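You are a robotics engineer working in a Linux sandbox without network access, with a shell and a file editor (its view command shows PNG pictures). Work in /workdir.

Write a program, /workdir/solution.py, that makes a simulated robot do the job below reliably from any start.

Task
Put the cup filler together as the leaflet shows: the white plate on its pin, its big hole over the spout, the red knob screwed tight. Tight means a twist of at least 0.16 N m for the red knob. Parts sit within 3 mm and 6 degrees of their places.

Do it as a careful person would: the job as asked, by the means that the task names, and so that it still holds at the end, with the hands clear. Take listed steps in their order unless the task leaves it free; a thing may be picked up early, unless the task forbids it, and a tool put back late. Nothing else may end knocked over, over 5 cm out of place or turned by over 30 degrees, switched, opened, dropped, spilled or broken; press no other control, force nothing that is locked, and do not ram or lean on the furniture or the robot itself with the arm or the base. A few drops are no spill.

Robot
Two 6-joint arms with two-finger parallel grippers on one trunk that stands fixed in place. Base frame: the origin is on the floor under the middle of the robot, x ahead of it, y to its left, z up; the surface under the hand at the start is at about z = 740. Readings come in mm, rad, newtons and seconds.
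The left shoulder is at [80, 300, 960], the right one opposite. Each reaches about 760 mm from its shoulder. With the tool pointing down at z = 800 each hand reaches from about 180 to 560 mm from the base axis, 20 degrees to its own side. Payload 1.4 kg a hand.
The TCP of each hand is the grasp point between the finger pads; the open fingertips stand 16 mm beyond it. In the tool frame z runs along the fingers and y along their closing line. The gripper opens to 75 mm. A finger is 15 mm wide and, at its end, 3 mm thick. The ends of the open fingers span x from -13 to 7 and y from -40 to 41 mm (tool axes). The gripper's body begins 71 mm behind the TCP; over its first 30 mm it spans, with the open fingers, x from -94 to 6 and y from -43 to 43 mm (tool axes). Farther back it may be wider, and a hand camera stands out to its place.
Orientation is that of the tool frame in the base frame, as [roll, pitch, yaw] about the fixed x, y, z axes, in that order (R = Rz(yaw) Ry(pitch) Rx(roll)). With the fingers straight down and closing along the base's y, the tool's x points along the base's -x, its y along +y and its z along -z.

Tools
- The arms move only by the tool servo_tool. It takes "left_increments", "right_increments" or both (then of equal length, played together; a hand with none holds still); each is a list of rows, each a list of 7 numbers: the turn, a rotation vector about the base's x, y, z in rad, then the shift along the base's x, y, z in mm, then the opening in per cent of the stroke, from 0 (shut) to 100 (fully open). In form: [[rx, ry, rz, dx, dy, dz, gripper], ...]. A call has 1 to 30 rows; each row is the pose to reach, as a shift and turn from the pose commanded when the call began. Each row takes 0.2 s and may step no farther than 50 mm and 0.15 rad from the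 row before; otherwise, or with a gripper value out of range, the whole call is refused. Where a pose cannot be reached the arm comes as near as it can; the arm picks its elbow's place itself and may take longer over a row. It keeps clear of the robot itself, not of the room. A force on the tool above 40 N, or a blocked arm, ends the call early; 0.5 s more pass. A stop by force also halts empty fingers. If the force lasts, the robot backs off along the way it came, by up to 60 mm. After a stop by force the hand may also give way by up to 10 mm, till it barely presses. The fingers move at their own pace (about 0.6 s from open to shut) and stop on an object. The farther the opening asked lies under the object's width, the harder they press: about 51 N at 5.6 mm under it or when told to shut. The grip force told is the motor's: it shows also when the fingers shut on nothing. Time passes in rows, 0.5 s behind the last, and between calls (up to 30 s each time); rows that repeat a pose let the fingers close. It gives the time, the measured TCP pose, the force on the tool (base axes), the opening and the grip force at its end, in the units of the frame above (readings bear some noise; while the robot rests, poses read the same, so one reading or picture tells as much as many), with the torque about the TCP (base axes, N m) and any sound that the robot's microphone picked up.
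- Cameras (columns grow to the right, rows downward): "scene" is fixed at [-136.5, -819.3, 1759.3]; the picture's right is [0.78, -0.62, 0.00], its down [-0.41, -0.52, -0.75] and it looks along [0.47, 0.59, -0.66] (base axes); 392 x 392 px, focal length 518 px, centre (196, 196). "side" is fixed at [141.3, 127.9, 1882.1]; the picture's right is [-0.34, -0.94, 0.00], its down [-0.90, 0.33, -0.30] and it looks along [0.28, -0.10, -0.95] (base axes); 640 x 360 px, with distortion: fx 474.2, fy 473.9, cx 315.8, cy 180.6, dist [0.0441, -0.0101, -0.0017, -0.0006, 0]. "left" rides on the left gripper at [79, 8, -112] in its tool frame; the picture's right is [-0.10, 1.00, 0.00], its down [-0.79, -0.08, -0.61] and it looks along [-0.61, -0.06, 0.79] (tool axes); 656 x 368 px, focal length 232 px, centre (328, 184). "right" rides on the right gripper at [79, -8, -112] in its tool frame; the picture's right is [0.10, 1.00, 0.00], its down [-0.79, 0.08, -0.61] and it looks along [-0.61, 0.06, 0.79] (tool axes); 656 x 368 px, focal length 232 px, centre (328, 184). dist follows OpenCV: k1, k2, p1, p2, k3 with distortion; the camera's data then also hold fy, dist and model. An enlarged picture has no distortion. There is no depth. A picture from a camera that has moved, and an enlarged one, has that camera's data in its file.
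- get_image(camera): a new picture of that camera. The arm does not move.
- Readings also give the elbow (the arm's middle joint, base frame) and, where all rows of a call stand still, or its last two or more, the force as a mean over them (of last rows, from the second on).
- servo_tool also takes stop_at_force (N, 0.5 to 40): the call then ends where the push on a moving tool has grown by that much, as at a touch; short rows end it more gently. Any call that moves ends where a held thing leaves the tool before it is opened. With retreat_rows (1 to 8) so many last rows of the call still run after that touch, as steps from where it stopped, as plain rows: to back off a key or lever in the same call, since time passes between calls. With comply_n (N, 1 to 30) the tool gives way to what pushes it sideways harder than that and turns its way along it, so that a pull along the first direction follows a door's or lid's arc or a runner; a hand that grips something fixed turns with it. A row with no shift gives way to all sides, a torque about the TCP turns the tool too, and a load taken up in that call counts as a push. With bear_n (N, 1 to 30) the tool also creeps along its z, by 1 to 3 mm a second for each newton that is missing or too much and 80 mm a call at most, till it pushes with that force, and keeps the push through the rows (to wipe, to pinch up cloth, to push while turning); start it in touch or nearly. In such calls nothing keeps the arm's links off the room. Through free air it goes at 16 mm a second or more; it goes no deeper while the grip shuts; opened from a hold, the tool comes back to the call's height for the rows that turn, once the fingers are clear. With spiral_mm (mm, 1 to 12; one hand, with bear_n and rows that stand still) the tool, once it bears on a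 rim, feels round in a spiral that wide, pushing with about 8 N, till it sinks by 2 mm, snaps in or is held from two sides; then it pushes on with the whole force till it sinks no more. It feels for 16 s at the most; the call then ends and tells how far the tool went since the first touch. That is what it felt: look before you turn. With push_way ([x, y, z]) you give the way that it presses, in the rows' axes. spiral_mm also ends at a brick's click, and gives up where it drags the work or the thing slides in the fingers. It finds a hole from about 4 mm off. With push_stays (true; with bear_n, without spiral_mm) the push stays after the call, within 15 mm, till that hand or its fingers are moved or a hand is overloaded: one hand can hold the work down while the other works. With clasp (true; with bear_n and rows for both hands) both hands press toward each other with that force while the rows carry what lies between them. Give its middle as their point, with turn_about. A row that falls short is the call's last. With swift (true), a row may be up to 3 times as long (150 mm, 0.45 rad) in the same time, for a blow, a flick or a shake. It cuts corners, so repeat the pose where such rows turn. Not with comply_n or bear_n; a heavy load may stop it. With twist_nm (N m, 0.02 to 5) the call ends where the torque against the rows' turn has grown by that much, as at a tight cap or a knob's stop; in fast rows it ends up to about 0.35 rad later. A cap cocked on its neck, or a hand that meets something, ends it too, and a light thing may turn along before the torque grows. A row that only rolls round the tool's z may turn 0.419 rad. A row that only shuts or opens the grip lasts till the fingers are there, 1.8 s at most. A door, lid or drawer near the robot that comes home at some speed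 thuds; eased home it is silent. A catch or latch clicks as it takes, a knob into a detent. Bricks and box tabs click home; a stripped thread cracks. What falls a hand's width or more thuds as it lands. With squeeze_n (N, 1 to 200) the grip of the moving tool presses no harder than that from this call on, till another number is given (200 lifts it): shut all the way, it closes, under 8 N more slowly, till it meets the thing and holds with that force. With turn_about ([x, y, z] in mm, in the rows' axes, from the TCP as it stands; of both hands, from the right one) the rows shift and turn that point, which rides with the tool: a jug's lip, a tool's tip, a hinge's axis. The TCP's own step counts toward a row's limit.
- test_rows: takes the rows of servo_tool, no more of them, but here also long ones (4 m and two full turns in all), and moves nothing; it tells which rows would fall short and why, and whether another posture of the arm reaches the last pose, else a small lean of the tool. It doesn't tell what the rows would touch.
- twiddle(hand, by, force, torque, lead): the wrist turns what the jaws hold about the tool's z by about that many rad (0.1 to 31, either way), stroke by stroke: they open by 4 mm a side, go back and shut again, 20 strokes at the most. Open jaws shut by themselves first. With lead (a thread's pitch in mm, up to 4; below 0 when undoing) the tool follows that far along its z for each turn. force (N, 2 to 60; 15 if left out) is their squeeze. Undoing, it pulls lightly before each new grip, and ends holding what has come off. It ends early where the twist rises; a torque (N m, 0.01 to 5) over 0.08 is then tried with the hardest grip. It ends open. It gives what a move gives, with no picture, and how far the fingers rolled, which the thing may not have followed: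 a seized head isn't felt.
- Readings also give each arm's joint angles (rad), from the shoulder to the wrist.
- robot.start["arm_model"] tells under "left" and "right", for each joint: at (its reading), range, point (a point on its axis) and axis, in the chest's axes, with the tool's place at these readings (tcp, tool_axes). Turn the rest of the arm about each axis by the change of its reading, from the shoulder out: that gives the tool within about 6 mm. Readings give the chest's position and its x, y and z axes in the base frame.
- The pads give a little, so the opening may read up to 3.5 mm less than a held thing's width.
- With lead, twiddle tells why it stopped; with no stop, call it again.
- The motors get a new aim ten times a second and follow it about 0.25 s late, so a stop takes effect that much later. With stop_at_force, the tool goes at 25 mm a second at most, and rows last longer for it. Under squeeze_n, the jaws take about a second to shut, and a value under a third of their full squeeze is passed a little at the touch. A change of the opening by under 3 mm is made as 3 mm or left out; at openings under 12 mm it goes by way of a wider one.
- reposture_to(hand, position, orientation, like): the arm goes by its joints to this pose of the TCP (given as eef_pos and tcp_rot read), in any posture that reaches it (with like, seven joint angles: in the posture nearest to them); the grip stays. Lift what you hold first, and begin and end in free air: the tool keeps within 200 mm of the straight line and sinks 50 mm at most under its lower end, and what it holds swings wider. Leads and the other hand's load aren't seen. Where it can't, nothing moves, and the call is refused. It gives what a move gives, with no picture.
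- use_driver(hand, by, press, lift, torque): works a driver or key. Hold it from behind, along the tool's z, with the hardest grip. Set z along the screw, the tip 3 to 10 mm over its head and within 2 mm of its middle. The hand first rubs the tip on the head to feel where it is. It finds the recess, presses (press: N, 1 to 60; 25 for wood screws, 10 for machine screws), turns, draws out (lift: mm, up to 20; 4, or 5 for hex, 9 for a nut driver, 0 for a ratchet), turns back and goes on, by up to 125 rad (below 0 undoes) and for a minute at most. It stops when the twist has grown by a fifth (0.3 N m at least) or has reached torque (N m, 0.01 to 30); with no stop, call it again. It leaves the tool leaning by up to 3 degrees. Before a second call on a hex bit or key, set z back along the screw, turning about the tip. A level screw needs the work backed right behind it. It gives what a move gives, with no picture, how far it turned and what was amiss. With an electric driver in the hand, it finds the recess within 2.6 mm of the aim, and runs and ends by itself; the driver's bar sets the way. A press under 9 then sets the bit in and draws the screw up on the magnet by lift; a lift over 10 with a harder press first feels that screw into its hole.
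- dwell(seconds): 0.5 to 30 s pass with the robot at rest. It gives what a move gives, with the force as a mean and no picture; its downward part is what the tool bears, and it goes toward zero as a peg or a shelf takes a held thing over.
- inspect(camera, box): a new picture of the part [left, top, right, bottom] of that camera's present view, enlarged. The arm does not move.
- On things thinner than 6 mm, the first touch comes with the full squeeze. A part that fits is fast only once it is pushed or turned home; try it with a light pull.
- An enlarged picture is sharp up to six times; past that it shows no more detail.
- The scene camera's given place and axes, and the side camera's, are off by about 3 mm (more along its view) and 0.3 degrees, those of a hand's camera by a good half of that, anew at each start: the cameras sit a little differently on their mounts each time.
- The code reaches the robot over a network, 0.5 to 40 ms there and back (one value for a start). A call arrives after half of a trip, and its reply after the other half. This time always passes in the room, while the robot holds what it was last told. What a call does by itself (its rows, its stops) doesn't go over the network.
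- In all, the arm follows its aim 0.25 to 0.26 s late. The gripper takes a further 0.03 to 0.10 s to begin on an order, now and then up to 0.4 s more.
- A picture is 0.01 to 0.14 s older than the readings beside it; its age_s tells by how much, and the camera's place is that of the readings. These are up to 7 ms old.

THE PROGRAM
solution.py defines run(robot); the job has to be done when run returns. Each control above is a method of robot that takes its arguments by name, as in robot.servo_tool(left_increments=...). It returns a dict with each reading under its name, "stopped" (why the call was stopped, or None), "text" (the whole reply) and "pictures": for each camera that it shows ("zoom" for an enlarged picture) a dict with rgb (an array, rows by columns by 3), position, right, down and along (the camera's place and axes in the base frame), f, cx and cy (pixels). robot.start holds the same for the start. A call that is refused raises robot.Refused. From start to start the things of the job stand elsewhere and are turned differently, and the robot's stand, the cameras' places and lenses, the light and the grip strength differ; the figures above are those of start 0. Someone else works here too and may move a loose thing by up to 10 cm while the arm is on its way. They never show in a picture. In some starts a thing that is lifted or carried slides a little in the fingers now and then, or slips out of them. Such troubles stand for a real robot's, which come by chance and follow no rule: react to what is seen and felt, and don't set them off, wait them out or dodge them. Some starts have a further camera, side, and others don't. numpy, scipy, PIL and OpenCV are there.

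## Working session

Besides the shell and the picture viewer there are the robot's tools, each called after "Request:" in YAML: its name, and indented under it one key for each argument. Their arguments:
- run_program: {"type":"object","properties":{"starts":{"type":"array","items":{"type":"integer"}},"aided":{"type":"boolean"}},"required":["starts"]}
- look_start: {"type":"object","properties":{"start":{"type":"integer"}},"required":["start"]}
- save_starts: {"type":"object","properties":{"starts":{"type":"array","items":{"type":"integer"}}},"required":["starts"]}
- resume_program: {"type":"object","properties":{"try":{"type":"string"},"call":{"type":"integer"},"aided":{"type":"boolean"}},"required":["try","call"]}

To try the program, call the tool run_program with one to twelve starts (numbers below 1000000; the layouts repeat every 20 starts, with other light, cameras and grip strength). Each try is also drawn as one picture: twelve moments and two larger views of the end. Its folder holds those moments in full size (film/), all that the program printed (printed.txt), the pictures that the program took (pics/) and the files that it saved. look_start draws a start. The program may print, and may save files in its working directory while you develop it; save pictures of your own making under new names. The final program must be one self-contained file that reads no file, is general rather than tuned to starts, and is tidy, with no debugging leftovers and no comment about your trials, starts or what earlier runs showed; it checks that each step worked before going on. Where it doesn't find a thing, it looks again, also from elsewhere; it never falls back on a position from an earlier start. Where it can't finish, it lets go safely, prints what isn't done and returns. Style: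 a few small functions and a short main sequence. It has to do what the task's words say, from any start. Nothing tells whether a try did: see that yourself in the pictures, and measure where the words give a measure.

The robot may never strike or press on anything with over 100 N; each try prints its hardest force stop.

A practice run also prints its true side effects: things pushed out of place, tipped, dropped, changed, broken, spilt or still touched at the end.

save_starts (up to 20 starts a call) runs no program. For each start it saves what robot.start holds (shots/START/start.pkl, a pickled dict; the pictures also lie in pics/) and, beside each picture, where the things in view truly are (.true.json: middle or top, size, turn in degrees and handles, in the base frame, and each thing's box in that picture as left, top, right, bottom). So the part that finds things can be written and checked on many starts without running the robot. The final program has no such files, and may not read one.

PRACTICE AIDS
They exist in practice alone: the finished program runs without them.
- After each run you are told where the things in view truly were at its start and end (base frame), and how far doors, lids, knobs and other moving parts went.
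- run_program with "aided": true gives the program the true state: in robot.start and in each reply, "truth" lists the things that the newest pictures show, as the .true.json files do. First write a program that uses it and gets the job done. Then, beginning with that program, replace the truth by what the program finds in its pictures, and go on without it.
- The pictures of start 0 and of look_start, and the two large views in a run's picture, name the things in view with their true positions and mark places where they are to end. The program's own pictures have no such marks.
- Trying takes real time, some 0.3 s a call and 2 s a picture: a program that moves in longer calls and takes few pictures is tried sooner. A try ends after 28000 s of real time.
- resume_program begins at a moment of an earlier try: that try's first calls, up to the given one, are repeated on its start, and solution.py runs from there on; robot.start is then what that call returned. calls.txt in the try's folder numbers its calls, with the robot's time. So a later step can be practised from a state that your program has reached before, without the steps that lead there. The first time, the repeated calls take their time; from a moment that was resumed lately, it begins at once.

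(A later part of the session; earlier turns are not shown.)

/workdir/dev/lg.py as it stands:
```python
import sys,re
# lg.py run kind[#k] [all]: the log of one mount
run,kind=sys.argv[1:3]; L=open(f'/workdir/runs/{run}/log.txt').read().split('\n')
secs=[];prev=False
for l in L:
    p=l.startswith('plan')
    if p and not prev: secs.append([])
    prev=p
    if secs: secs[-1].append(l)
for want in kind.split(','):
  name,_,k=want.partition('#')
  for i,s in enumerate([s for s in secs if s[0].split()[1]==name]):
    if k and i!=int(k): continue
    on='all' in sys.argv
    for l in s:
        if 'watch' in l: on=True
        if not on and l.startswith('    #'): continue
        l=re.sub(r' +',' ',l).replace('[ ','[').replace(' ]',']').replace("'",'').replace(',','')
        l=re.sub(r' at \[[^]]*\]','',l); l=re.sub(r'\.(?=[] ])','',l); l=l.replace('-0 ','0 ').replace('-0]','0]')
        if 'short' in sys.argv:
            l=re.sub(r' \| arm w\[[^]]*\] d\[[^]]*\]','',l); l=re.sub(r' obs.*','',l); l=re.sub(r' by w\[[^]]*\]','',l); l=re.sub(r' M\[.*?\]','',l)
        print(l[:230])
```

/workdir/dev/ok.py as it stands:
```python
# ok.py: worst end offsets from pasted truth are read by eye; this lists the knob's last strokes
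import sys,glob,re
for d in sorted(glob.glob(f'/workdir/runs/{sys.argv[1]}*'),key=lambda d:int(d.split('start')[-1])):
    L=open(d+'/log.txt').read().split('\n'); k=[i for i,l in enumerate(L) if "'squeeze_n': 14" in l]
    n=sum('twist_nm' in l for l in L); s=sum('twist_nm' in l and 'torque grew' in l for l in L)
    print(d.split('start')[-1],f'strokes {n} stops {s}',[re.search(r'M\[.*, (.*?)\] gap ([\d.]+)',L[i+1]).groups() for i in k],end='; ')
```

Request:
run_program:
  starts: [146,147,148,149,150,151,152,153,5002,7013,31337,90210]

```text
start 146: the program ran to its end; ended at 1096 s after 843 calls; force stops 0; side effects: none; picture: runs/030_start146/film.png
truly, at the start (base frame, mm): orange spout middle [433.0, 243.0, 768.0], turned -87.0 degrees; white slide plate middle [577.0, 268.0, 751.0], turned -98.0 degrees; cup wheel middle [575.0, -191.0, 751.0], turned -102.0 degrees; blue dosing cup middle [430.0, -95.0, 758.0], turned -115.0 degrees; blue dosing cup middle [347.0, -183.0, 758.0], turned -113.0 degrees; blue dosing cup middle [379.0, -292.0, 758.0], turned -56.0 degrees; blue dosing cup middle [454.0, -344.0, 758.0], turned -87.0 degrees; black bridge middle [628.0, 449.0, 752.0], turned 9.0 degrees; steel hopper middle [652.0, -357.0, 786.0], turned -84.0 degrees; red knob middle [437.0, 311.0, 750.0], turned -119.0 degrees; blue clamp frame middle [555.0, -540.0, 758.0], turned -90.0 degrees; thumb nut middle [455.0, -580.0, 746.0], turned -90.0 degrees; frame rest middle [555.0, -540.0, 748.0], turned -90.0 degrees
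truly, at the end (base frame, mm): orange spout middle [483.0, 40.0, 814.0], turned -89.0 degrees; white slide plate middle [530.0, 40.0, 856.0], turned -90.0 degrees; cup wheel middle [530.0, 40.0, 878.0], turned -90.0 degrees; blue dosing cup middle [578.0, 40.0, 870.0], turned -115.0 degrees; blue dosing cup middle [530.0, 89.0, 870.0], turned -113.0 degrees; blue dosing cup middle [530.0, -8.0, 870.0], turned -57.0 degrees; blue dosing cup middle [482.0, 40.0, 870.0], turned -83.0 degrees; black bridge middle [579.0, 40.0, 891.0], turned -90.0 degrees; steel hopper middle [579.0, 40.0, 936.0], turned -89.0 degrees; red knob middle [530.0, 40.0, 899.0], turned -121.0 degrees; thumb nut middle [455.0, -580.0, 746.0], turned -90.0 degrees; blue clamp frame middle [555.0, -540.0, 758.0], turned -90.0 degrees; frame rest middle [555.0, -540.0, 748.0], turned -90.0 degrees
30 the spout is no longer where it was

start 147: the program ran to its end; ended at 1072 s after 741 calls; force stops 0; side effects: none; picture: runs/030_start147/film.png
truly, at the start (base frame, mm): orange spout middle [312.0, 179.0, 768.0], turned -58.0 degrees; white slide plate middle [584.0, 271.0, 751.0], turned -78.0 degrees; cup wheel middle [585.0, -189.0, 751.0], turned -109.0 degrees; blue dosing cup middle [362.0, -51.0, 758.0], turned -66.0 degrees; blue dosing cup middle [407.0, -206.0, 758.0], turned -117.0 degrees; blue dosing cup middle [396.0, -294.0, 758.0], turned -84.0 degrees; blue dosing cup middle [556.0, -372.0, 758.0], turned -113.0 degrees; black bridge middle [543.0, 432.0, 752.0], turned -8.0 degrees; steel hopper middle [686.0, -373.0, 786.0], turned -87.0 degrees; red knob middle [337.0, 277.0, 750.0], turned -94.0 degrees; blue clamp frame middle [555.0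, -540.0, 758.0], turned -90.0 degrees; thumb nut middle [455.0, -580.0, 746.0], turned -90.0 degrees; frame rest middle [555.0, -540.0, 748.0], turned -90.0 degrees
truly, at the end (base frame, mm): orange spout middle [482.0, 40.0, 814.0], turned -34.0 degrees; white slide plate middle [531.0, 40.0, 856.0], turned -90.0 degrees; cup wheel middle [530.0, 40.0, 878.0], turned -90.0 degrees; blue dosing cup middle [530.0, 87.0, 870.0], turned -58.0 degrees; blue dosing cup middle [530.0, -8.0, 870.0], turned -119.0 degrees; blue dosing cup middle [482.0, 40.0, 870.0], turned -86.0 degrees; blue dosing cup middle [579.0, 40.0, 870.0], turned -116.0 degrees; black bridge middle [578.0, 41.0, 891.0], turned -90.0 degrees; steel hopper middle [577.0, 41.0, 936.0], turned -72.0 degrees; red knob middle [530.0, 40.0, 899.0], turned -113.0 degrees; thumb nut middle [455.0, -580.0, 746.0], turned -90.0 degrees; blue clamp frame middle [555.0, -540.0, 758.0], turned -90.0 degrees; frame rest middle [555.0, -540.0, 748.0], turned -90.0 degrees
222 the cup is not in the fingers

start 148: the program ran to its end; ended at 1041 s after 860 calls; force stops 0; side effects: none; picture: runs/030_start148/film.png
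truly, at the start (base frame, mm): orange spout middle [375.0, 242.0, 768.0], turned -106.0 degrees; white slide plate middle [683.0, 285.0, 751.0], turned -91.0 degrees; cup wheel middle [561.0, -200.0, 751.0], turned -95.0 degrees; blue dosing cup middle [334.0, -77.0, 758.0], turned -123.0 degrees; blue dosing cup middle [343.0, -167.0, 758.0], turned -111.0 degrees; blue dosing cup middle [414.0, -309.0, 758.0], turned -76.0 degrees; blue dosing cup middle [556.0, -347.0, 758.0], turned -85.0 degrees; black bridge middle [562.0, 427.0, 752.0], turned 5.0 degrees; steel hopper middle [662.0, -378.0, 786.0], turned -88.0 degrees; red knob middle [570.0, 257.0, 750.0], turned -81.0 degrees; blue clamp frame middle [555.0, -540.0, 758.0], turned -90.0 degrees; thumb nut middle [455.0, -580.0, 746.0], turned -90.0 degrees; frame rest middle [555.0, -540.0, 748.0], turned -90.0 degrees
truly, at the end (base frame, mm): orange spout middle [482.0, 40.0, 814.0], turned -105.0 degrees; white slide plate middle [530.0, 40.0, 856.0], turned -90.0 degrees; cup wheel middle [530.0, 40.0, 878.0], turned -89.0 degrees; blue dosing cup middle [530.0, 87.0, 870.0], turned -122.0 degrees; blue dosing cup middle [531.0, -8.0, 870.0], turned -111.0 degrees; blue dosing cup middle [578.0, 41.0, 870.0], turned -77.0 degrees; blue dosing cup middle [483.0, 39.0, 870.0], turned -90.0 degrees; black bridge middle [578.0, 40.0, 891.0], turned -90.0 degrees; steel hopper middle [578.0, 40.0, 936.0], turned -83.0 degrees; red knob middle [530.0, 40.0, 899.0], turned -74.0 degrees; thumb nut middle [455.0, -580.0, 746.0], turned -90.0 degrees; blue clamp frame middle [555.0, -540.0, 758.0], turned -90.0 degrees; frame rest middle [555.0, -540.0, 748.0], turned -90.0 degrees

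start 149: the program ran to its end; ended at 965 s after 739 calls; force stops 0; side effects: none; picture: runs/030_start149/film.png
truly, at the start (base frame, mm): orange spout middle [391.0, 157.0, 768.0], turned -92.0 degrees; white slide plate middle [578.0, 290.0, 751.0], turned -90.0 degrees; cup wheel middle [580.0, -189.0, 751.0], turned -84.0 degrees; blue dosing cup middle [450.0, -138.0, 758.0], turned -107.0 degrees; blue dosing cup middle [379.0, -196.0, 758.0], turned -80.0 degrees; blue dosing cup middle [348.0, -292.0, 758.0], turned -83.0 degrees; blue dosing cup middle [449.0, -315.0, 758.0], turned -61.0 degrees; black bridge middle [463.0, 428.0, 752.0], turned 0.0 degrees; steel hopper middle [655.0, -351.0, 786.0], turned -105.0 degrees; red knob middle [446.0, 290.0, 750.0], turned -120.0 degrees; blue clamp frame middle [555.0, -540.0, 758.0], turned -90.0 degrees; thumb nut middle [455.0, -580.0, 746.0], turned -90.0 degrees; frame rest middle [555.0, -540.0, 748.0], turned -90.0 degrees; cup filler leaflet middle [794.0, 130.0, 873.0], turned -86.0 degrees
truly, at the end (base frame, mm): orange spout middle [482.0, 40.0, 814.0], turned -90.0 degrees; white slide plate middle [530.0, 41.0, 856.0], turned -90.0 degrees; cup wheel middle [530.0, 40.0, 878.0], turned -89.0 degrees; blue dosing cup middle [578.0, 40.0, 870.0], turned -104.0 degrees; blue dosing cup middle [529.0, 89.0, 870.0], turned -78.0 degrees; blue dosing cup middle [531.0, -7.0, 870.0], turned -84.0 degrees; blue dosing cup middle [483.0, 40.0, 870.0], turned -58.0 degrees; black bridge middle [578.0, 40.0, 891.0], turned -90.0 degrees; steel hopper middle [579.0, 41.0, 936.0], turned -101.0 degrees; red knob middle [530.0, 40.0, 899.0], turned -120.0 degrees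; thumb nut middle [455.0, -580.0, 746.0], turned -90.0 degrees; blue clamp frame middle [555.0, -540.0, 758.0], turned -90.0 degrees; frame rest middle [555.0, -540.0, 748.0], turned -90.0 degrees

start 150: the program ran to its end; ended at 1025 s after 784 calls; force stops 0; side effects: none; picture: runs/030_start150/film.png
truly, at the start (base frame, mm): orange spout middle [367.0, 173.0, 768.0], turned -103.0 degrees; white slide plate middle [572.0, 260.0, 751.0], turned -85.0 degrees; cup wheel middle [562.0, -196.0, 751.0], turned -88.0 degrees; blue dosing cup middle [343.0, -7.0, 758.0], turned -90.0 degrees; blue dosing cup middle [337.0, -202.0, 758.0], turned -118.0 degrees; blue dosing cup middle [414.0, -306.0, 758.0], turned -83.0 degrees; blue dosing cup middle [589.0, -371.0, 758.0], turned -110.0 degrees; black bridge middle [453.0, 456.0, 752.0], turned 29.0 degrees; steel hopper middle [755.0, -239.0, 786.0], turned -105.0 degrees; red knob middle [344.0, 285.0, 750.0], turned -107.0 degrees; blue clamp frame middle [555.0, -540.0, 758.0], turned -90.0 degrees; thumb nut middle [455.0, -580.0, 746.0], turned -90.0 degrees; frame rest middle [555.0, -540.0, 748.0], turned -90.0 degrees; cup filler leaflet middle [793.0, 105.0, 873.0], turned -93.0 degrees
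truly, at the end (base frame, mm): orange spout middle [482.0, 40.0, 814.0], turned -104.0 degrees; white slide plate middle [529.0, 40.0, 856.0], turned -90.0 degrees; cup wheel middle [530.0, 40.0, 878.0], turned -88.0 degrees; blue dosing cup middle [579.0, 41.0, 870.0], turned -92.0 degrees; blue dosing cup middle [531.0, -8.0, 870.0], turned -116.0 degrees; blue dosing cup middle [483.0, 39.0, 870.0], turned -79.0 degrees; blue dosing cup middle [530.0, 88.0, 870.0], turned -109.0 degrees; black bridge middle [578.0, 41.0, 891.0], turned -90.0 degrees; steel hopper middle [578.0, 41.0, 936.0], turned -99.0 degrees; red knob middle [530.0, 40.0, 899.0], turned -113.0 degrees; thumb nut middle [455.0, -580.0, 746.0], turned -90.0 degrees; blue clamp frame middle [555.0, -540.0, 758.0], turned -90.0 degrees; frame rest middle [555.0, -540.0, 748.0], turned -90.0 degrees

start 151: the program ran to its end; ended at 1093 s after 870 calls; force stops 0; side effects: none; picture: runs/030_start151/film.png
truly, at the start (base frame, mm): orange spout middle [373.0, 226.0, 768.0], turned -74.0 degrees; white slide plate middle [590.0, 258.0, 751.0], turned -88.0 degrees; cup wheel middle [578.0, -166.0, 751.0], turned -82.0 degrees; blue dosing cup middle [364.0, -43.0, 758.0], turned -71.0 degrees; blue dosing cup middle [330.0, -187.0, 758.0], turned -56.0 degrees; blue dosing cup middle [395.0, -282.0, 758.0], turned -77.0 degrees; blue dosing cup middle [522.0, -333.0, 758.0], turned -68.0 degrees; black bridge middle [467.0, 420.0, 752.0], turned -22.0 degrees; steel hopper middle [684.0, -349.0, 786.0], turned -75.0 degrees; red knob middle [386.0, 308.0, 750.0], turned -121.0 degrees; blue clamp frame middle [555.0, -540.0, 758.0], turned -90.0 degrees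; thumb nut middle [455.0, -580.0, 746.0], turned -90.0 degrees; frame rest middle [555.0, -540.0, 748.0], turned -90.0 degrees
truly, at the end (base frame, mm): orange spout middle [482.0, 40.0, 814.0], turned -73.0 degrees; white slide plate middle [530.0, 40.0, 856.0], turned -90.0 degrees; cup wheel middle [530.0, 40.0, 878.0], turned -90.0 degrees; blue dosing cup middle [578.0, 41.0, 870.0], turned -72.0 degrees; blue dosing cup middle [531.0, -7.0, 870.0], turned -54.0 degrees; blue dosing cup middle [530.0, 89.0, 870.0], turned -76.0 degrees; blue dosing cup middle [482.0, 39.0, 870.0], turned -54.0 degrees; black bridge middle [578.0, 41.0, 891.0], turned -90.0 degrees; steel hopper middle [579.0, 41.0, 936.0], turned -72.0 degrees; red knob middle [530.0, 40.0, 899.0], turned -120.0 degrees; thumb nut middle [455.0, -580.0, 746.0], turned -90.0 degrees; blue clamp frame middle [555.0, -540.0, 758.0], turned -90.0 degrees; frame rest middle [555.0, -540.0, 748.0], turned -90.0 degrees
481 the cup is no longer where it was

start 152: the program ran to its end; ended at 935 s after 686 calls; force stops 0; side effects: none; picture: runs/030_start152/film.png
truly, at the start (base frame, mm): orange spout middle [385.0, 218.0, 768.0], turned -76.0 degrees; white slide plate middle [588.0, 247.0, 751.0], turned -92.0 degrees; cup wheel middle [582.0, -199.0, 751.0], turned -97.0 degrees; blue dosing cup middle [313.0, -60.0, 758.0], turned -78.0 degrees; blue dosing cup middle [426.0, -145.0, 758.0], turned -97.0 degrees; blue dosing cup middle [388.0, -286.0, 758.0], turned -97.0 degrees; blue dosing cup middle [515.0, -351.0, 758.0], turned -82.0 degrees; black bridge middle [484.0, 464.0, 752.0], turned -2.0 degrees; steel hopper middle [689.0, -378.0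, 786.0], turned -90.0 degrees; red knob middle [469.0, 192.0, 750.0], turned -106.0 degrees; blue clamp frame middle [555.0, -540.0, 758.0], turned -90.0 degrees; thumb nut middle [455.0, -580.0, 746.0], turned -90.0 degrees; frame rest middle [555.0, -540.0, 748.0], turned -90.0 degrees
truly, at the end (base frame, mm): orange spout middle [482.0, 40.0, 814.0], turned -80.0 degrees; white slide plate middle [530.0, 41.0, 856.0], turned -90.0 degrees; cup wheel middle [530.0, 40.0, 878.0], turned -90.0 degrees; blue dosing cup middle [530.0, 88.0, 870.0], turned -75.0 degrees; blue dosing cup middle [483.0, 41.0, 870.0], turned -94.0 degrees; blue dosing cup middle [530.0, -7.0, 870.0], turned -97.0 degrees; blue dosing cup middle [579.0, 40.0, 870.0], turned -81.0 degrees; black bridge middle [578.0, 40.0, 891.0], turned -90.0 degrees; steel hopper middle [578.0, 40.0, 936.0], turned -79.0 degrees; red knob middle [530.0, 40.0, 899.0], turned -35.0 degrees; thumb nut middle [455.0, -580.0, 746.0], turned -90.0 degrees; blue clamp frame middle [555.0, -540.0, 758.0], turned -90.0 degrees; frame rest middle [555.0, -540.0, 748.0], turned -90.0 degrees

start 153: the program ran to its end; ended at 1211 s after 818 calls; force stops 0; side effects: none; picture: runs/030_start153/film.png
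truly, at the start (base frame, mm): orange spout middle [412.0, 241.0, 768.0], turned -113.0 degrees; white slide plate middle [601.0, 246.0, 751.0], turned -79.0 degrees; cup wheel middle [557.0, -205.0, 751.0], turned -90.0 degrees; blue dosing cup middle [441.0, -101.0, 758.0], turned -93.0 degrees; blue dosing cup middle [361.0, -104.0, 758.0], turned -112.0 degrees; blue dosing cup middle [331.0, -272.0, 758.0], turned -110.0 degrees; blue dosing cup middle [501.0, -347.0, 758.0], turned -101.0 degrees; black bridge middle [660.0, 427.0, 752.0], turned -10.0 degrees; steel hopper middle [714.0, -346.0, 786.0], turned -69.0 degrees; red knob middle [323.0, 194.0, 750.0], turned -107.0 degrees; blue clamp frame middle [555.0, -540.0, 758.0], turned -90.0 degrees; thumb nut middle [455.0, -580.0, 746.0], turned -90.0 degrees; frame rest middle [555.0, -540.0, 748.0], turned -90.0 degrees
truly, at the end (base frame, mm): orange spout middle [482.0, 39.0, 814.0], turned -114.0 degrees; white slide plate middle [530.0, 41.0, 856.0], turned -90.0 degrees; cup wheel middle [530.0, 40.0, 878.0], turned -90.0 degrees; blue dosing cup middle [481.0, 40.0, 870.0], turned -107.0 degrees; blue dosing cup middle [530.0, 89.0, 870.0], turned -115.0 degrees; blue dosing cup middle [530.0, -8.0, 870.0], turned -112.0 degrees; blue dosing cup middle [579.0, 41.0, 870.0], turned -98.0 degrees; black bridge middle [577.0, 40.0, 891.0], turned -90.0 degrees; steel hopper middle [578.0, 41.0, 936.0], turned -59.0 degrees; red knob middle [530.0, 40.0, 899.0], turned -37.0 degrees; thumb nut middle [455.0, -580.0, 746.0], turned -90.0 degrees; blue clamp frame middle [555.0, -540.0, 758.0], turned -90.0 degrees; frame rest middle [555.0, -540.0, 748.0], turned -90.0 degrees
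341 the cup is no longer where it was

start 5002: the program ran to its end; ended at 966 s after 715 calls; force stops 0; side effects: none; picture: runs/030_start5002/film.png
truly, at the start (base frame, mm): orange spout middle [396.0, 156.0, 768.0], turned -57.0 degrees; white slide plate middle [589.0, 257.0, 751.0], turned -95.0 degrees; cup wheel middle [589.0, -157.0, 751.0], turned -103.0 degrees; blue dosing cup middle [330.0, -86.0, 758.0], turned -109.0 degrees; blue dosing cup middle [411.0, -220.0, 758.0], turned -99.0 degrees; blue dosing cup middle [330.0, -289.0, 758.0], turned -91.0 degrees; blue dosing cup middle [422.0, -309.0, 758.0], turned -113.0 degrees; black bridge middle [525.0, 465.0, 752.0], turned -14.0 degrees; steel hopper middle [635.0, -348.0, 786.0], turned -58.0 degrees; red knob middle [408.0, 246.0, 750.0], turned -59.0 degrees; blue clamp frame middle [555.0, -540.0, 758.0], turned -90.0 degrees; thumb nut middle [455.0, -580.0, 746.0], turned -90.0 degrees; frame rest middle [555.0, -540.0, 748.0], turned -90.0 degrees; cup filler leaflet middle [806.0, 101.0, 873.0], turned -90.0 degrees
truly, at the end (base frame, mm): orange spout middle [482.0, 39.0, 814.0], turned -54.0 degrees; white slide plate middle [530.0, 40.0, 856.0], turned -90.0 degrees; cup wheel middle [530.0, 40.0, 878.0], turned -90.0 degrees; blue dosing cup middle [531.0, 87.0, 870.0], turned -110.0 degrees; blue dosing cup middle [530.0, -7.0, 870.0], turned -103.0 degrees; blue dosing cup middle [482.0, 40.0, 870.0], turned -93.0 degrees; blue dosing cup middle [578.0, 40.0, 870.0], turned -111.0 degrees; black bridge middle [578.0, 41.0, 891.0], turned -90.0 degrees; steel hopper middle [577.0, 40.0, 936.0], turned -64.0 degrees; red knob middle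 [530.0, 40.0, 899.0], turned -68.0 degrees; thumb nut middle [455.0, -580.0, 746.0], turned -90.0 degrees; blue clamp frame middle [555.0, -540.0, 758.0], turned -90.0 degrees; frame rest middle [555.0, -540.0, 748.0], turned -90.0 degrees

start 7013: the program ran to its end; ended at 1002 s after 740 calls; force stops 0; side effects: none; picture: runs/030_start7013/film.png
truly, at the start (base frame, mm): orange spout middle [412.0, 241.0, 768.0], turned -113.0 degrees; white slide plate middle [601.0, 246.0, 751.0], turned -79.0 degrees; cup wheel middle [557.0, -205.0, 751.0], turned -90.0 degrees; blue dosing cup middle [441.0, -101.0, 758.0], turned -93.0 degrees; blue dosing cup middle [361.0, -104.0, 758.0], turned -112.0 degrees; blue dosing cup middle [331.0, -272.0, 758.0], turned -110.0 degrees; blue dosing cup middle [501.0, -347.0, 758.0], turned -101.0 degrees; black bridge middle [660.0, 427.0, 752.0], turned -10.0 degrees; steel hopper middle [714.0, -346.0, 786.0], turned -69.0 degrees; red knob middle [323.0, 194.0, 750.0], turned -107.0 degrees; blue clamp frame middle [555.0, -540.0, 758.0], turned -90.0 degrees; thumb nut middle [455.0, -580.0, 746.0], turned -90.0 degrees; frame rest middle [555.0, -540.0, 748.0], turned -90.0 degrees
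truly, at the end (base frame, mm): orange spout middle [481.0, 40.0, 814.0], turned -113.0 degrees; white slide plate middle [531.0, 40.0, 856.0], turned -90.0 degrees; cup wheel middle [530.0, 40.0, 878.0], turned -89.0 degrees; blue dosing cup middle [578.0, 41.0, 870.0], turned -93.0 degrees; blue dosing cup middle [529.0, 89.0, 870.0], turned -110.0 degrees; blue dosing cup middle [531.0, -8.0, 870.0], turned -113.0 degrees; blue dosing cup middle [482.0, 41.0, 870.0], turned -104.0 degrees; black bridge middle [578.0, 40.0, 891.0], turned -90.0 degrees; steel hopper middle [578.0, 41.0, 936.0], turned -36.0 degrees; red knob middle [530.0, 40.0, 899.0], turned -127.0 degrees; thumb nut middle [455.0, -580.0, 746.0], turned -90.0 degrees; blue clamp frame middle [555.0, -540.0, 758.0], turned -90.0 degrees; frame rest middle [555.0, -540.0, 748.0], turned -90.0 degrees

start 31337: the program ran to its end; ended at 997 s after 805 calls; force stops 0; side effects: none; picture: runs/030_start31337/film.png
truly, at the start (base frame, mm): orange spout middle [350.0, 130.0, 768.0], turned -82.0 degrees; white slide plate middle [576.0, 242.0, 751.0], turned -94.0 degrees; cup wheel middle [626.0, -174.0, 751.0], turned -95.0 degrees; blue dosing cup middle [348.0, -83.0, 758.0], turned -115.0 degrees; blue dosing cup middle [358.0, -202.0, 758.0], turned -82.0 degrees; blue dosing cup middle [431.0, -268.0, 758.0], turned -96.0 degrees; blue dosing cup middle [562.0, -333.0, 758.0], turned -84.0 degrees; black bridge middle [425.0, 427.0, 752.0], turned -7.0 degrees; steel hopper middle [693.0, -354.0, 786.0], turned -65.0 degrees; red knob middle [399.0, 225.0, 750.0], turned -62.0 degrees; blue clamp frame middle [555.0, -540.0, 758.0], turned -90.0 degrees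; thumb nut middle [455.0, -580.0, 746.0], turned -90.0 degrees; frame rest middle [555.0, -540.0, 748.0], turned -90.0 degrees
truly, at the end (base frame, mm): orange spout middle [481.0, 40.0, 814.0], turned -82.0 degrees; white slide plate middle [530.0, 41.0, 856.0], turned -90.0 degrees; cup wheel middle [530.0, 40.0, 878.0], turned -89.0 degrees; blue dosing cup middle [530.0, 88.0, 870.0], turned -114.0 degrees; blue dosing cup middle [482.0, 40.0, 870.0], turned -86.0 degrees; blue dosing cup middle [530.0, -8.0, 870.0], turned -98.0 degrees; blue dosing cup middle [579.0, 41.0, 870.0], turned -84.0 degrees; black bridge middle [578.0, 40.0, 891.0], turned -90.0 degrees; steel hopper middle [578.0, 41.0, 936.0], turned -55.0 degrees; red knob middle [530.0, 40.0, 899.0], turned -67.0 degrees; thumb nut middle [455.0, -580.0, 746.0], turned -90.0 degrees; blue clamp frame middle [555.0, -540.0, 758.0], turned -90.0 degrees; frame rest middle [555.0, -540.0, 748.0], turned -90.0 degrees

start 90210: the program ran to its end; ended at 1027 s after 788 calls; force stops 0; side effects: none; picture: runs/030_start90210/film.png
truly, at the start (base frame, mm): orange spout middle [367.0, 173.0, 768.0], turned -103.0 degrees; white slide plate middle [572.0, 260.0, 751.0], turned -85.0 degrees; cup wheel middle [562.0, -196.0, 751.0], turned -88.0 degrees; blue dosing cup middle [343.0, -7.0, 758.0], turned -90.0 degrees; blue dosing cup middle [337.0, -202.0, 758.0], turned -118.0 degrees; blue dosing cup middle [414.0, -306.0, 758.0], turned -83.0 degrees; blue dosing cup middle [589.0, -371.0, 758.0], turned -110.0 degrees; black bridge middle [453.0, 456.0, 752.0], turned 29.0 degrees; steel hopper middle [755.0, -239.0, 786.0], turned -105.0 degrees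; red knob middle [344.0, 285.0, 750.0], turned -107.0 degrees; blue clamp frame middle [555.0, -540.0, 758.0], turned -90.0 degrees; thumb nut middle [455.0, -580.0, 746.0], turned -90.0 degrees; frame rest middle [555.0, -540.0, 748.0], turned -90.0 degrees; cup filler leaflet middle [793.0, 105.0, 873.0], turned -93.0 degrees
truly, at the end (base frame, mm): orange spout middle [482.0, 40.0, 814.0], turned -103.0 degrees; white slide plate middle [529.0, 40.0, 856.0], turned -90.0 degrees; cup wheel middle [530.0, 40.0, 878.0], turned -90.0 degrees; blue dosing cup middle [578.0, 40.0, 870.0], turned -89.0 degrees; blue dosing cup middle [530.0, -8.0, 870.0], turned -118.0 degrees; blue dosing cup middle [482.0, 40.0, 870.0], turned -79.0 degrees; blue dosing cup middle [530.0, 88.0, 870.0], turned -110.0 degrees; black bridge middle [577.0, 41.0, 891.0], turned -90.0 degrees; steel hopper middle [577.0, 41.0, 936.0], turned -102.0 degrees; red knob middle [530.0, 40.0, 899.0], turned -112.0 degrees; thumb nut middle [455.0, -580.0, 746.0], turned -90.0 degrees; blue clamp frame middle [555.0, -540.0, 758.0], turned -90.0 degrees; frame rest middle [555.0, -540.0, 748.0], turned -90.0 degrees
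```

```bash
cd /workdir; python3 dev/st.py 030; python3 dev/ok.py 030; echo; grep -H "confirm.*False" runs/030*/log.txt | cut -c1-120; cp -r src dev/src_v5; grep -h "held thing left" runs/030*/log.txt | sed -E 's/ +/ /g' | cut -c1-200
```

```text
start146 sp0 c0.11 !30 where it was!|sp11|pl15|wh10|cu12|cu5|cu8|cu8|kn10 m0.48|br7|ho8
start147 sp4|pl9|wh9|cu0 c0.12 [stop #222] !222 in the fingers!|cu4|cu5|cu8|cu6|kn9|br8|ho8~5°19
start148 sp12|pl22|wh14|cu6|cu9|cu5|cu8~1°8|kn13 c0.40|br6|ho8
start149 sp6|pl9|wh12|cu10|cu6|cu5|cu9|kn11|br6|ho4
start150 sp5|pl12|wh15|cu9|cu8|cu8|cu8|kn9|br9|ho6~1°8
start151 sp8|pl18|wh8|cu8|cu18|cu5|cu0 c0.18 !481 where it was!|cu5|kn9|br9|ho12
start152 sp8|pl12|wh7|cu8|cu6|cu5|cu4|kn10|br5|ho4~0°10
start153 sp8|pl7|wh13|cu8|cu4|cu0 c0.16 !341 where it was!|cu7|cu5|kn13 m0.49|br7|ho6~2°8
start5002 sp8|pl12|wh10|cu5|cu5|cu6|cu6|kn12|br5|ho7~3°6
start7013 sp5|pl12|wh10|cu6|cu6|cu8|cu9|kn10|br6|ho7~0°9
start31337 sp7|pl15|wh14|cu13|cu4|cu6|cu5|kn10|br6|ho11~3°7
start90210 sp5|pl14|wh12|cu5|cu6|cu8|cu9|kn13|br8|ho8
146 strokes 26 stops 2 [('0.32', '29.4')]; 147 strokes 26 stops 2 [('0.3', '31.0')]; 148 strokes 26 stops 2 [('0.09', '28.8')]; 149 strokes 26 stops 2 [('0.43', '29.7')]; 150 strokes 26 stops 2 [('0.18', '30.8')]; 151 strokes 26 stops 2 [('0.36', '29.7')]; 152 strokes 26 stops 2 [('0.23', '29.4')]; 153 strokes 37 stops 2 [('0.12', '29.4')]; 5002 strokes 26 stops 2 [('0.1', '29.5')]; 7013 strokes 26 stops 2 [('0.19', '29.3')]; 31337 strokes 26 stops 2 [('0.18', '30.7')]; 90210 strokes 26 stops 2 [('0.32', '31.1')]; 
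runs/030_start146/log.txt:  confirm v002 False m0.11/632 cams ['0.44', '0.49']
runs/030_start147/log.txt:  confirm v039 False m0.12/352 cams ['0.62', '0.61']
runs/030_start151/log.txt:  confirm v091 False m0.18/478 cams ['0.66', '0.66']
runs/030_start153/log.txt:  confirm v064 False m0.16/444 cams ['0.76', '0.57']
 #222 r n21 by w[ 0.1 -0.2 -0.9] d[217.3 90.9 124.4] at [430. -34. 856.] lag [-152.4 -63.1 -70.5] F[0.2, 0.5, -0.4] M[-0.02, 0.01, 0.0] gap 0.0 el 2.13 stopped in row 6 (right hand): the held thing le
```

```bash
cd /workdir && for s in 148 153 5002 149; do echo == $s; n=$(grep -n "'squeeze_n': 14" runs/030_start$s/log.txt | cut -d: -f1); sed -n "$((n-13)),$((n+5))p" runs/030_start$s/log.txt | sed -E 's/ +/ /g; s/ \| arm w.*//; s/ d\[[^]]*\] at \[[^]]*\] lag \[[^]]*\]//; s/ F\[[^]]*\]//; s/ el [0-9.]+//; s/; the commanded.*//' | cut -c1-230; done; grep -A14 "plan knob" runs/030_start153/log.txt >/dev/null; python3 dev/lg.py 030_start153 knob short | grep "watch\|plan"
```

```text
== 148
 #715 l n17 by w[-4.2 -0.1 90. ] M[-0.03, 0.0, 0.0] gap 42.2 
 #716 l n3 by w[0. 0. 0.] M[-0.07, -0.06, -0.06] gap 29.2 {'squeeze_n': 25} 
 #717 l n18 by w[ 4.2 0.3 -90. ] M[-0.03, 0.05, 0.13] gap 29.2 {'twist_nm': 0.28} 
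 #718 l n3 by w[0. 0. 0.] M[-0.07, 0.0, -0.01] gap 42.0 
 #719 l n17 by w[-4.1 -0.2 89.9] M[-0.02, 0.02, -0.03] gap 42.0 
 #720 l n3 by w[0. 0. 0.] M[0.0, -0.13, 0.01] gap 29.2 {'squeeze_n': 25} 
 #721 l n18 by w[ 4.2 0.4 -90. ] M[0.01, -0.08, -0.12] gap 29.2 {'twist_nm': 0.28} stopped in row 4 (left hand): the torque grew by the amount asked
 watch v121 m0.69/156 cams ['0.80', '0.83'] OFF w[ 0.1 0.1 -2.3] d[-0.3 -0. 0.2]
 #726 l n3 by w[0. 0. 0.] M[-0.03, -0.04, -0.07] gap 42.0 
 #727 l n5 by w[ 0.1 0.4 17.8] M[-0.03, 0.0, -0.01] gap 42.0 
 #728 l n3 by w[0. 0. 0.] M[-0.19, -0.14, -0.06] gap 30.8 {'squeeze_n': 25} 
 #729 l n18 by w[ 4. 0.3 -89.9] M[-0.03, -0.08, -0.16] gap 29.2 {'twist_nm': 0.28} stopped in row 6 (left hand): the torque grew by the amount asked
 watch v122 m0.72/160 cams ['0.81', '0.83'] OFF w[ 0.2 0.1 -5.8] d[-0.3 -0. 0.2]
 #734 l n3 by w[0. 0. 0.] M[0.04, -0.08, -0.09] gap 29.2 {'squeeze_n': 14} 
 #735 l n18 by w[ 1.2 0. -27.9] M[-0.01, -0.11, 0.09] gap 28.8 
 #736 l n3 by w[0. 0. 0.] M[-0.03, -0.02, -0.02] gap 39.6 
 #737 l n6 by w[ 0. 0. -0.] M[0.02, 0.01, -0.03] gap 39.6 
 confirm v123 True m0.40/468 cams ['0.52', '0.74']
SNAP 741 741
== 153
 #678 l n17 by w[ 1.1 2.4 89.1] M[0.0, -0.02, -0.08] gap 42.3 
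 #679 l n3 by w[0. 0. 0.] M[-0.1, -0.06, -0.06] gap 29.1 {'squeeze_n': 25} 
 #680 l n18 by w[ -0.5 -1.7 -89.9] M[-0.02, 0.16, 0.05] gap 28.8 {'twist_nm': 0.28} 
 #681 l n3 by w[0. 0. 0.] M[0.0, 0.0, 0.02] gap 42.0 
 #682 l n17 by w[ 0.5 2.7 90.6] M[-0.09, 0.01, -0.03] gap 42.0 
 #683 l n3 by w[0. 0. 0.] M[0.04, -0.16, 0.04] gap 29.1 {'squeeze_n': 25} 
 #684 l n18 by w[ -0.5 -1.7 -89.9] M[-0.01, -0.02, -0.02] gap 29.4 {'twist_nm': 0.28} stopped in row 7 (left hand): the torque grew by the amount asked
 watch v100 m0.79/142 cams ['0.89', '0.78'] OFF w[ 0.2 -0. -15.8] d[-0.3 0.1 0.3]
 #689 l n3 by w[0. 0. 0.] M[-0.02, -0.01, -0.01] gap 42.3 
 #690 l n8 by w[ 2.4 -0.1 33.2] M[-0.01, 0.03, -0.01] gap 42.3 
 #691 l n3 by w[0. 0. 0.] M[-0.03, -0.05, 0.02] gap 30.9 {'squeeze_n': 25} 
 #692 l n18 by w[ -0.7 -1.9 -90. ] M[-0.04, -0.14, -0.22] gap 30.9 {'twist_nm': 0.28} stopped in row 2 (left hand): the torque grew by the amount asked
 watch v101 m0.61/224 cams ['0.87', '0.76'] OFF w[ -0.6 -0.3 -20.9] d[-0.6 -0.7 0.4]
 #697 l n3 by w[0. 0. 0.] M[0.14, 0.09, -0.03] gap 30.9 {'squeeze_n': 14} 
 #698 l n18 by w[ -0.2 -0.6 -28.1] M[0.12, -0.05, 0.12] gap 29.4 
 #699 l n3 by w[0. 0. 0.] M[0.0, 0.0, 0.0] gap 40.2 
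 #700 l n6 by w[ 0. -0. -0.] M[0.02, -0.01, 0.0] gap 40.2 
 confirm v102 True m0.77/442 cams ['0.90', '0.76']
SNAP 704 704
== 5002
 #584 l n17 by w[ 1.6 2.9 89.6] M[0.02, 0.0, 0.01] gap 42.1 
 #585 l n3 by w[0. 0. 0.] M[0.03, 0.16, -0.03] gap 29.2 {'squeeze_n': 25} 
 #586 l n18 by w[ -1.6 -2.5 -89.9] M[-0.13, 0.27, 0.2] gap 29.2 {'twist_nm': 0.28} 
 #587 l n3 by w[0. 0. 0.] M[0.01, 0.02, 0.02] gap 42.1 
 #588 l n17 by w[ 1.2 1.9 90.2] M[-0.01, 0.04, -0.02] gap 42.1 
 #589 l n3 by w[0. 0. 0.] M[0.04, 0.07, 0.05] gap 29.2 {'squeeze_n': 25} 
 #590 l n18 by w[ -1.6 -2.5 -89.9] M[0.07, -0.13, -0.13] gap 29.3 {'twist_nm': 0.28} stopped in row 4 (left hand): the torque grew by the amount asked
 watch v094 m0.77/161 cams ['0.88', '0.84'] OFF w[ 0.2 0.1 -0.4] d[-0.4 0.1 0.3]
 #595 l n3 by w[0. 0. 0.] M[0.0, 0.0, -0.03] gap 42.2 
 #596 l n5 by w[ 1.3 1.1 16.7] M[-0.02, 0.03, -0.01] gap 42.2 
 #597 l n3 by w[0. 0. 0.] M[-0.01, 0.0, 0.03] gap 30.7 {'squeeze_n': 25} 
 #598 l n18 by w[ -1.8 -2.3 -89.9] M[0.08, 0.02, -0.07] gap 28.9 {'twist_nm': 0.28} stopped in row 4 (left hand): the torque grew by the amount asked
 watch v095 m0.79/178 cams ['0.88', '0.84'] OFF w[ 0.2 0. -0.3] d[-0.3 0.1 0.2]
 #603 l n3 by w[0. 0. 0.] M[-0.06, -0.01, 0.01] gap 29.2 {'squeeze_n': 14} 
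 #604 l n18 by w[ -0.5 -0.7 -28.1] M[-0.09, -0.09, 0.1] gap 29.5 
 #605 l n3 by w[0. 0. 0.] M[-0.04, -0.04, 0.05] gap 39.5 
 #606 l n6 by w[-0. -0. -0.] M[-0.01, -0.02, 0.0] gap 39.5 
 confirm v096 True m0.76/454 cams ['0.86', '0.82']
SNAP 610 610
== 149
 #614 l n17 by w[ 0. 0.1 90.3] M[0.01, 0.02, 0.0] gap 42.1 
 #615 l n3 by w[0. 0. 0.] M[-0.15, -0.14, -0.11] gap 29.2 {'squeeze_n': 25} 
 #616 l n18 by w[ 0.6 -0.7 -90. ] M[-0.17, 0.16, 0.13] gap 29.2 {'twist_nm': 0.28} 
 #617 l n3 by w[0. 0. 0.] M[-0.04, -0.01, 0.06] gap 42.1 
 #618 l n17 by w[-1.1 1. 90.1] M[0.0, -0.02, 0.01] gap 42.1 
 #619 l n3 by w[0. 0. 0.] M[0.08, 0.16, 0.03] gap 29.2 {'squeeze_n': 25} 
 #620 l n18 by w[ 0.6 -0.7 -90. ] M[0.04, -0.16, -0.02] gap 29.2 {'twist_nm': 0.28} stopped in row 6 (left hand): the torque grew by the amount asked
 watch v101 m0.75/157 cams ['0.89', '0.83'] OFF w[ 0.3 0. -8. ] d[-0.3 0. 0.3]
 #625 l n3 by w[0. 0. 0.] M[0.01, 0.02, 0.03] gap 42.1 
 #626 l n6 by w[ 0.8 0.8 23.9] M[-0.02, 0.02, -0.05] gap 42.1 
 #627 l n3 by w[0. 0. 0.] M[-0.25, -0.16, -0.02] gap 31.3 {'squeeze_n': 25} 
 #628 l n18 by w[ 0.5 -0.9 -90. ] M[-0.02, -0.21, -0.29] gap 31.1 {'twist_nm': 0.28} stopped in row 2 (left hand): the torque grew by the amount asked
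 watch v102 m0.54/199 cams ['0.86', '0.82'] OFF w[-0.2 -1.1 11.5] d[-0.3 -0.4 0.4]
 #633 l n3 by w[0. 0. 0.] M[-0.09, -0.14, -0.21] gap 31.1 {'squeeze_n': 14} 
 #634 l n18 by w[ 0.1 -0.2 -28. ] M[0.13, -0.03, 0.43] gap 29.7 
 #635 l n3 by w[0. 0. 0.] M[0.01, 0.0, 0.07] gap 39.7 
 #636 l n6 by w[-0. -0. -0.] M[0.0, -0.04, -0.01] gap 39.7 
 confirm v103 True m0.78/492 cams ['0.87', '0.82']
SNAP 640 640
plan knob seat [318.4 191.7 740] tilt 0 cost 57 left w 30 take h-53 l35 place h15 l35 [524.3 36.8 888.9] tilt 0 3.6s 4 tests
 watch v089 m0.74/199 cams [0.88 0.74] OFF w[-0.3 0.6 -15.9] d[-1 3.7 26.1] slip w[-0.3 0.2 -0.9] d[-1.1 1.8 0.4]
 watch v090 m0.77/187 cams [0.89 0.74] OFF w[0.4 -0.3 -14.9] d[0.5 -0.9 18.9] slip w[0.2 0.1 0.2] d[0 0.1 0]
 watch v091 m0.72/198 cams [0.89 0.74] OFF w[0.1 0.2 -14.9] d[-1.1 -1.8 15.7] slip w[0 0 0.3] d[-0.1 0 0]
 watch v092 m0.74/190 cams [0.88 0.74] OFF w[0 0 -15.4] d[-0.1 -0.5 16.3] slip w[0.1 0 -0.6] d[0 0 0]
 watch v093 m0.76/189 cams [0.88 0.75] OFF w[-0.2 0 -15.1] d[-0.5 -0.3 7.9] slip w[-0.1 0 0.2] d[0 -0.1 0]
 watch v094 m0.77/234 cams [0.90 0.75] OFF w[0.1 0.2 -14.3] d[0 0.1 7.3] slip w[-0.2 0.1 0] d[1 0.7 0.2]
 watch v095 m0.74/239 cams [0.91 0.75] OFF w[0 0.1 -19.6] d[0 0 5.5] slip w[0.2 0.1 -3.1] d[0.7 1.4 0.2]
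 watch v096 m0.74/235 cams [0.91 0.76] OFF w[0.1 0.3 17] d[0 0.1 3.5] slip w[0.2 0.1 -8.8] d[0.1 0.3 -0.1]
 watch v097 m0.75/235 cams [0.88 0.74] OFF w[0.1 0.2 10.6] d[0.1 0.2 2.7] slip w[0.3 0 -6.6] d[0.8 1.6 1.4]
 watch v098 m0.49/268 cams [0.89 0.72] OFF w[0.9 -0.3 3.8] d[-0.4 1.7 2.4] slip w[0.5 0 -5.6] d[-1.7 -0.4 0.6]
 watch v099 m0.72/230 cams [0.90 0.75] OFF w[0 0.1 12.7] d[0.1 0.1 1.5] slip w[0.2 0 7.7] d[0.4 0.9 1.5]
 watch v100 m0.79/142 cams [0.89 0.78] OFF w[0.2 0 -15.8] d[-0.3 0.1 0.3] slip w[0.1 0.1 4.6] d[-0.3 -0.5 0.2]
 watch v101 m0.61/224 cams [0.87 0.76] OFF w[-0.6 -0.3 -20.9] d[-0.6 -0.7 0.4] slip w[-0.6 -0.2 8] d[-2 -1.8 0.4]
```

```bash
cd /workdir && cat > dev/probe.py <<'E'
import numpy as np
def run(robot):
    def yaw():
        t=robot.get_image(camera='left').get('truth') or []
        k=[x for x in (t if isinstance(t,list) else t.get('things',[])) if 'knob' in str(x)[:60]]
        return k[0] if k else None
    print(yaw())
    def ang():
        k=yaw(); return [v for n,v in k.items() if 'turn' in n or 'yaw' in n][0] if k else None
    r=robot.servo_tool(left_increments=[[0,0,0,0,0,0,0]]*4,squeeze_n=50)
    out=[(r['left_wrist_torque'][2],ang())]
    for k in range(16):
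        r=robot.servo_tool(left_increments=[[0,0,-0.02,0,0,0,0]]*4)
        out.append((r['left_wrist_torque'][2],ang()))
        if r['left_wrist_torque'][2]>0.6: break
    print(' '.join(f'{m:.2f}:{a}' for m,a in out))
    robot.servo_tool(left_increments=[[0,0,0,0,0,0,60]]*4)
E
cp dev/probe.py solution.py; sed -n '734,737p' runs/030_start148/calls.txt
```

```text
734 883.5 s servo_tool
735 888.1 s servo_tool
736 889.4 s servo_tool
737 891.1 s servo_tool
```

Request:
resume_program:
  try: "030_start148"
  call: 736
  aided: true

```text
start 148: the program ran to its end; ended at 914 s after 36 calls; force stops 0; side effects: none; picture: runs/031_start148/film.png
truly, at the start (base frame, mm): orange spout middle [375.0, 242.0, 768.0], turned -106.0 degrees; white slide plate middle [683.0, 285.0, 751.0], turned -91.0 degrees; cup wheel middle [561.0, -200.0, 751.0], turned -95.0 degrees; blue dosing cup middle [334.0, -77.0, 758.0], turned -123.0 degrees; blue dosing cup middle [343.0, -167.0, 758.0], turned -111.0 degrees; blue dosing cup middle [414.0, -309.0, 758.0], turned -76.0 degrees; blue dosing cup middle [556.0, -347.0, 758.0], turned -85.0 degrees; black bridge middle [562.0, 427.0, 752.0], turned 5.0 degrees; steel hopper middle [662.0, -378.0, 786.0], turned -88.0 degrees; red knob middle [570.0, 257.0, 750.0], turned -81.0 degrees; blue clamp frame middle [555.0, -540.0, 758.0], turned -90.0 degrees; thumb nut middle [455.0, -580.0, 746.0], turned -90.0 degrees; frame rest middle [555.0, -540.0, 748.0], turned -90.0 degrees
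truly, at the end (base frame, mm): orange spout middle [482.0, 40.0, 814.0], turned -105.0 degrees; white slide plate middle [530.0, 40.0, 856.0], turned -90.0 degrees; cup wheel middle [530.0, 40.0, 878.0], turned -89.0 degrees; blue dosing cup middle [530.0, 87.0, 870.0], turned -122.0 degrees; blue dosing cup middle [531.0, -8.0, 870.0], turned -111.0 degrees; blue dosing cup middle [578.0, 41.0, 870.0], turned -77.0 degrees; blue dosing cup middle [483.0, 39.0, 870.0], turned -90.0 degrees; black bridge middle [562.0, 427.0, 752.0], turned 5.0 degrees; steel hopper middle [662.0, -378.0, 786.0], turned -88.0 degrees; red knob middle [530.0, 40.0, 899.0], turned -74.0 degrees; cup filler leaflet middle [797.0, -61.0, 873.0], turned -89.0 degrees
{'name': 'red knob', 'centre': [530.0, 40.0, 899.0], 'size': [32.0, 32.0, 20.0], 'yaw': -74.0, 'tilt': 0, 'foot_top_z': [889.0, 909.0]}
0.01:-74.0 0.26:-74.0 0.41:-74.0 0.34:-74.0 0.33:-74.0 0.25:-74.0 0.18:-74.0 0.17:-74.0 0.11:-74.0 0.18:-74.0 0.17:-74.0 0.05:-74.0 0.01:-74.0 0.13:-74.0 0.33:-74.0 0.42:-74.0 0.61:-74.0
```

Request:
resume_program:
  try: "030_start5002"
  call: 605
  aided: true

```text
start 5002: the program ran to its end; ended at 851 s after 36 calls; force stops 0; side effects: none; picture: runs/032_start5002/film.png
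truly, at the start (base frame, mm): orange spout middle [396.0, 156.0, 768.0], turned -57.0 degrees; white slide plate middle [589.0, 257.0, 751.0], turned -95.0 degrees; cup wheel middle [589.0, -157.0, 751.0], turned -103.0 degrees; blue dosing cup middle [330.0, -86.0, 758.0], turned -109.0 degrees; blue dosing cup middle [411.0, -220.0, 758.0], turned -99.0 degrees; blue dosing cup middle [330.0, -289.0, 758.0], turned -91.0 degrees; blue dosing cup middle [422.0, -309.0, 758.0], turned -113.0 degrees; black bridge middle [525.0, 465.0, 752.0], turned -14.0 degrees; steel hopper middle [635.0, -348.0, 786.0], turned -58.0 degrees; red knob middle [408.0, 246.0, 750.0], turned -59.0 degrees; blue clamp frame middle [555.0, -540.0, 758.0], turned -90.0 degrees; thumb nut middle [455.0, -580.0, 746.0], turned -90.0 degrees; frame rest middle [555.0, -540.0, 748.0], turned -90.0 degrees; cup filler leaflet middle [806.0, 101.0, 873.0], turned -90.0 degrees
truly, at the end (base frame, mm): orange spout middle [482.0, 39.0, 814.0], turned -54.0 degrees; white slide plate middle [530.0, 40.0, 856.0], turned -90.0 degrees; cup wheel middle [530.0, 40.0, 878.0], turned -90.0 degrees; blue dosing cup middle [531.0, 87.0, 870.0], turned -110.0 degrees; blue dosing cup middle [530.0, -7.0, 870.0], turned -103.0 degrees; blue dosing cup middle [482.0, 40.0, 870.0], turned -93.0 degrees; blue dosing cup middle [578.0, 40.0, 870.0], turned -111.0 degrees; black bridge middle [525.0, 465.0, 752.0], turned -14.0 degrees; steel hopper middle [635.0, -348.0, 786.0], turned -58.0 degrees; red knob middle [530.0, 40.0, 899.0], turned -68.0 degrees; cup filler leaflet middle [806.0, 101.0, 873.0], turned -90.0 degrees
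{'name': 'red knob', 'centre': [530.0, 40.0, 899.0], 'size': [32.0, 32.0, 20.0], 'yaw': -68.0, 'tilt': 0, 'foot_top_z': [889.0, 909.0]}
0.08:-68.0 0.24:-68.0 0.41:-68.0 0.54:-68.0 0.57:-68.0 0.52:-68.0 0.55:-68.0 0.49:-68.0 0.51:-68.0 0.38:-68.0 0.22:-68.0 0.19:-68.0 0.23:-68.0 0.25:-68.0 0.38:-68.0 0.48:-68.0 0.51:-68.0
```

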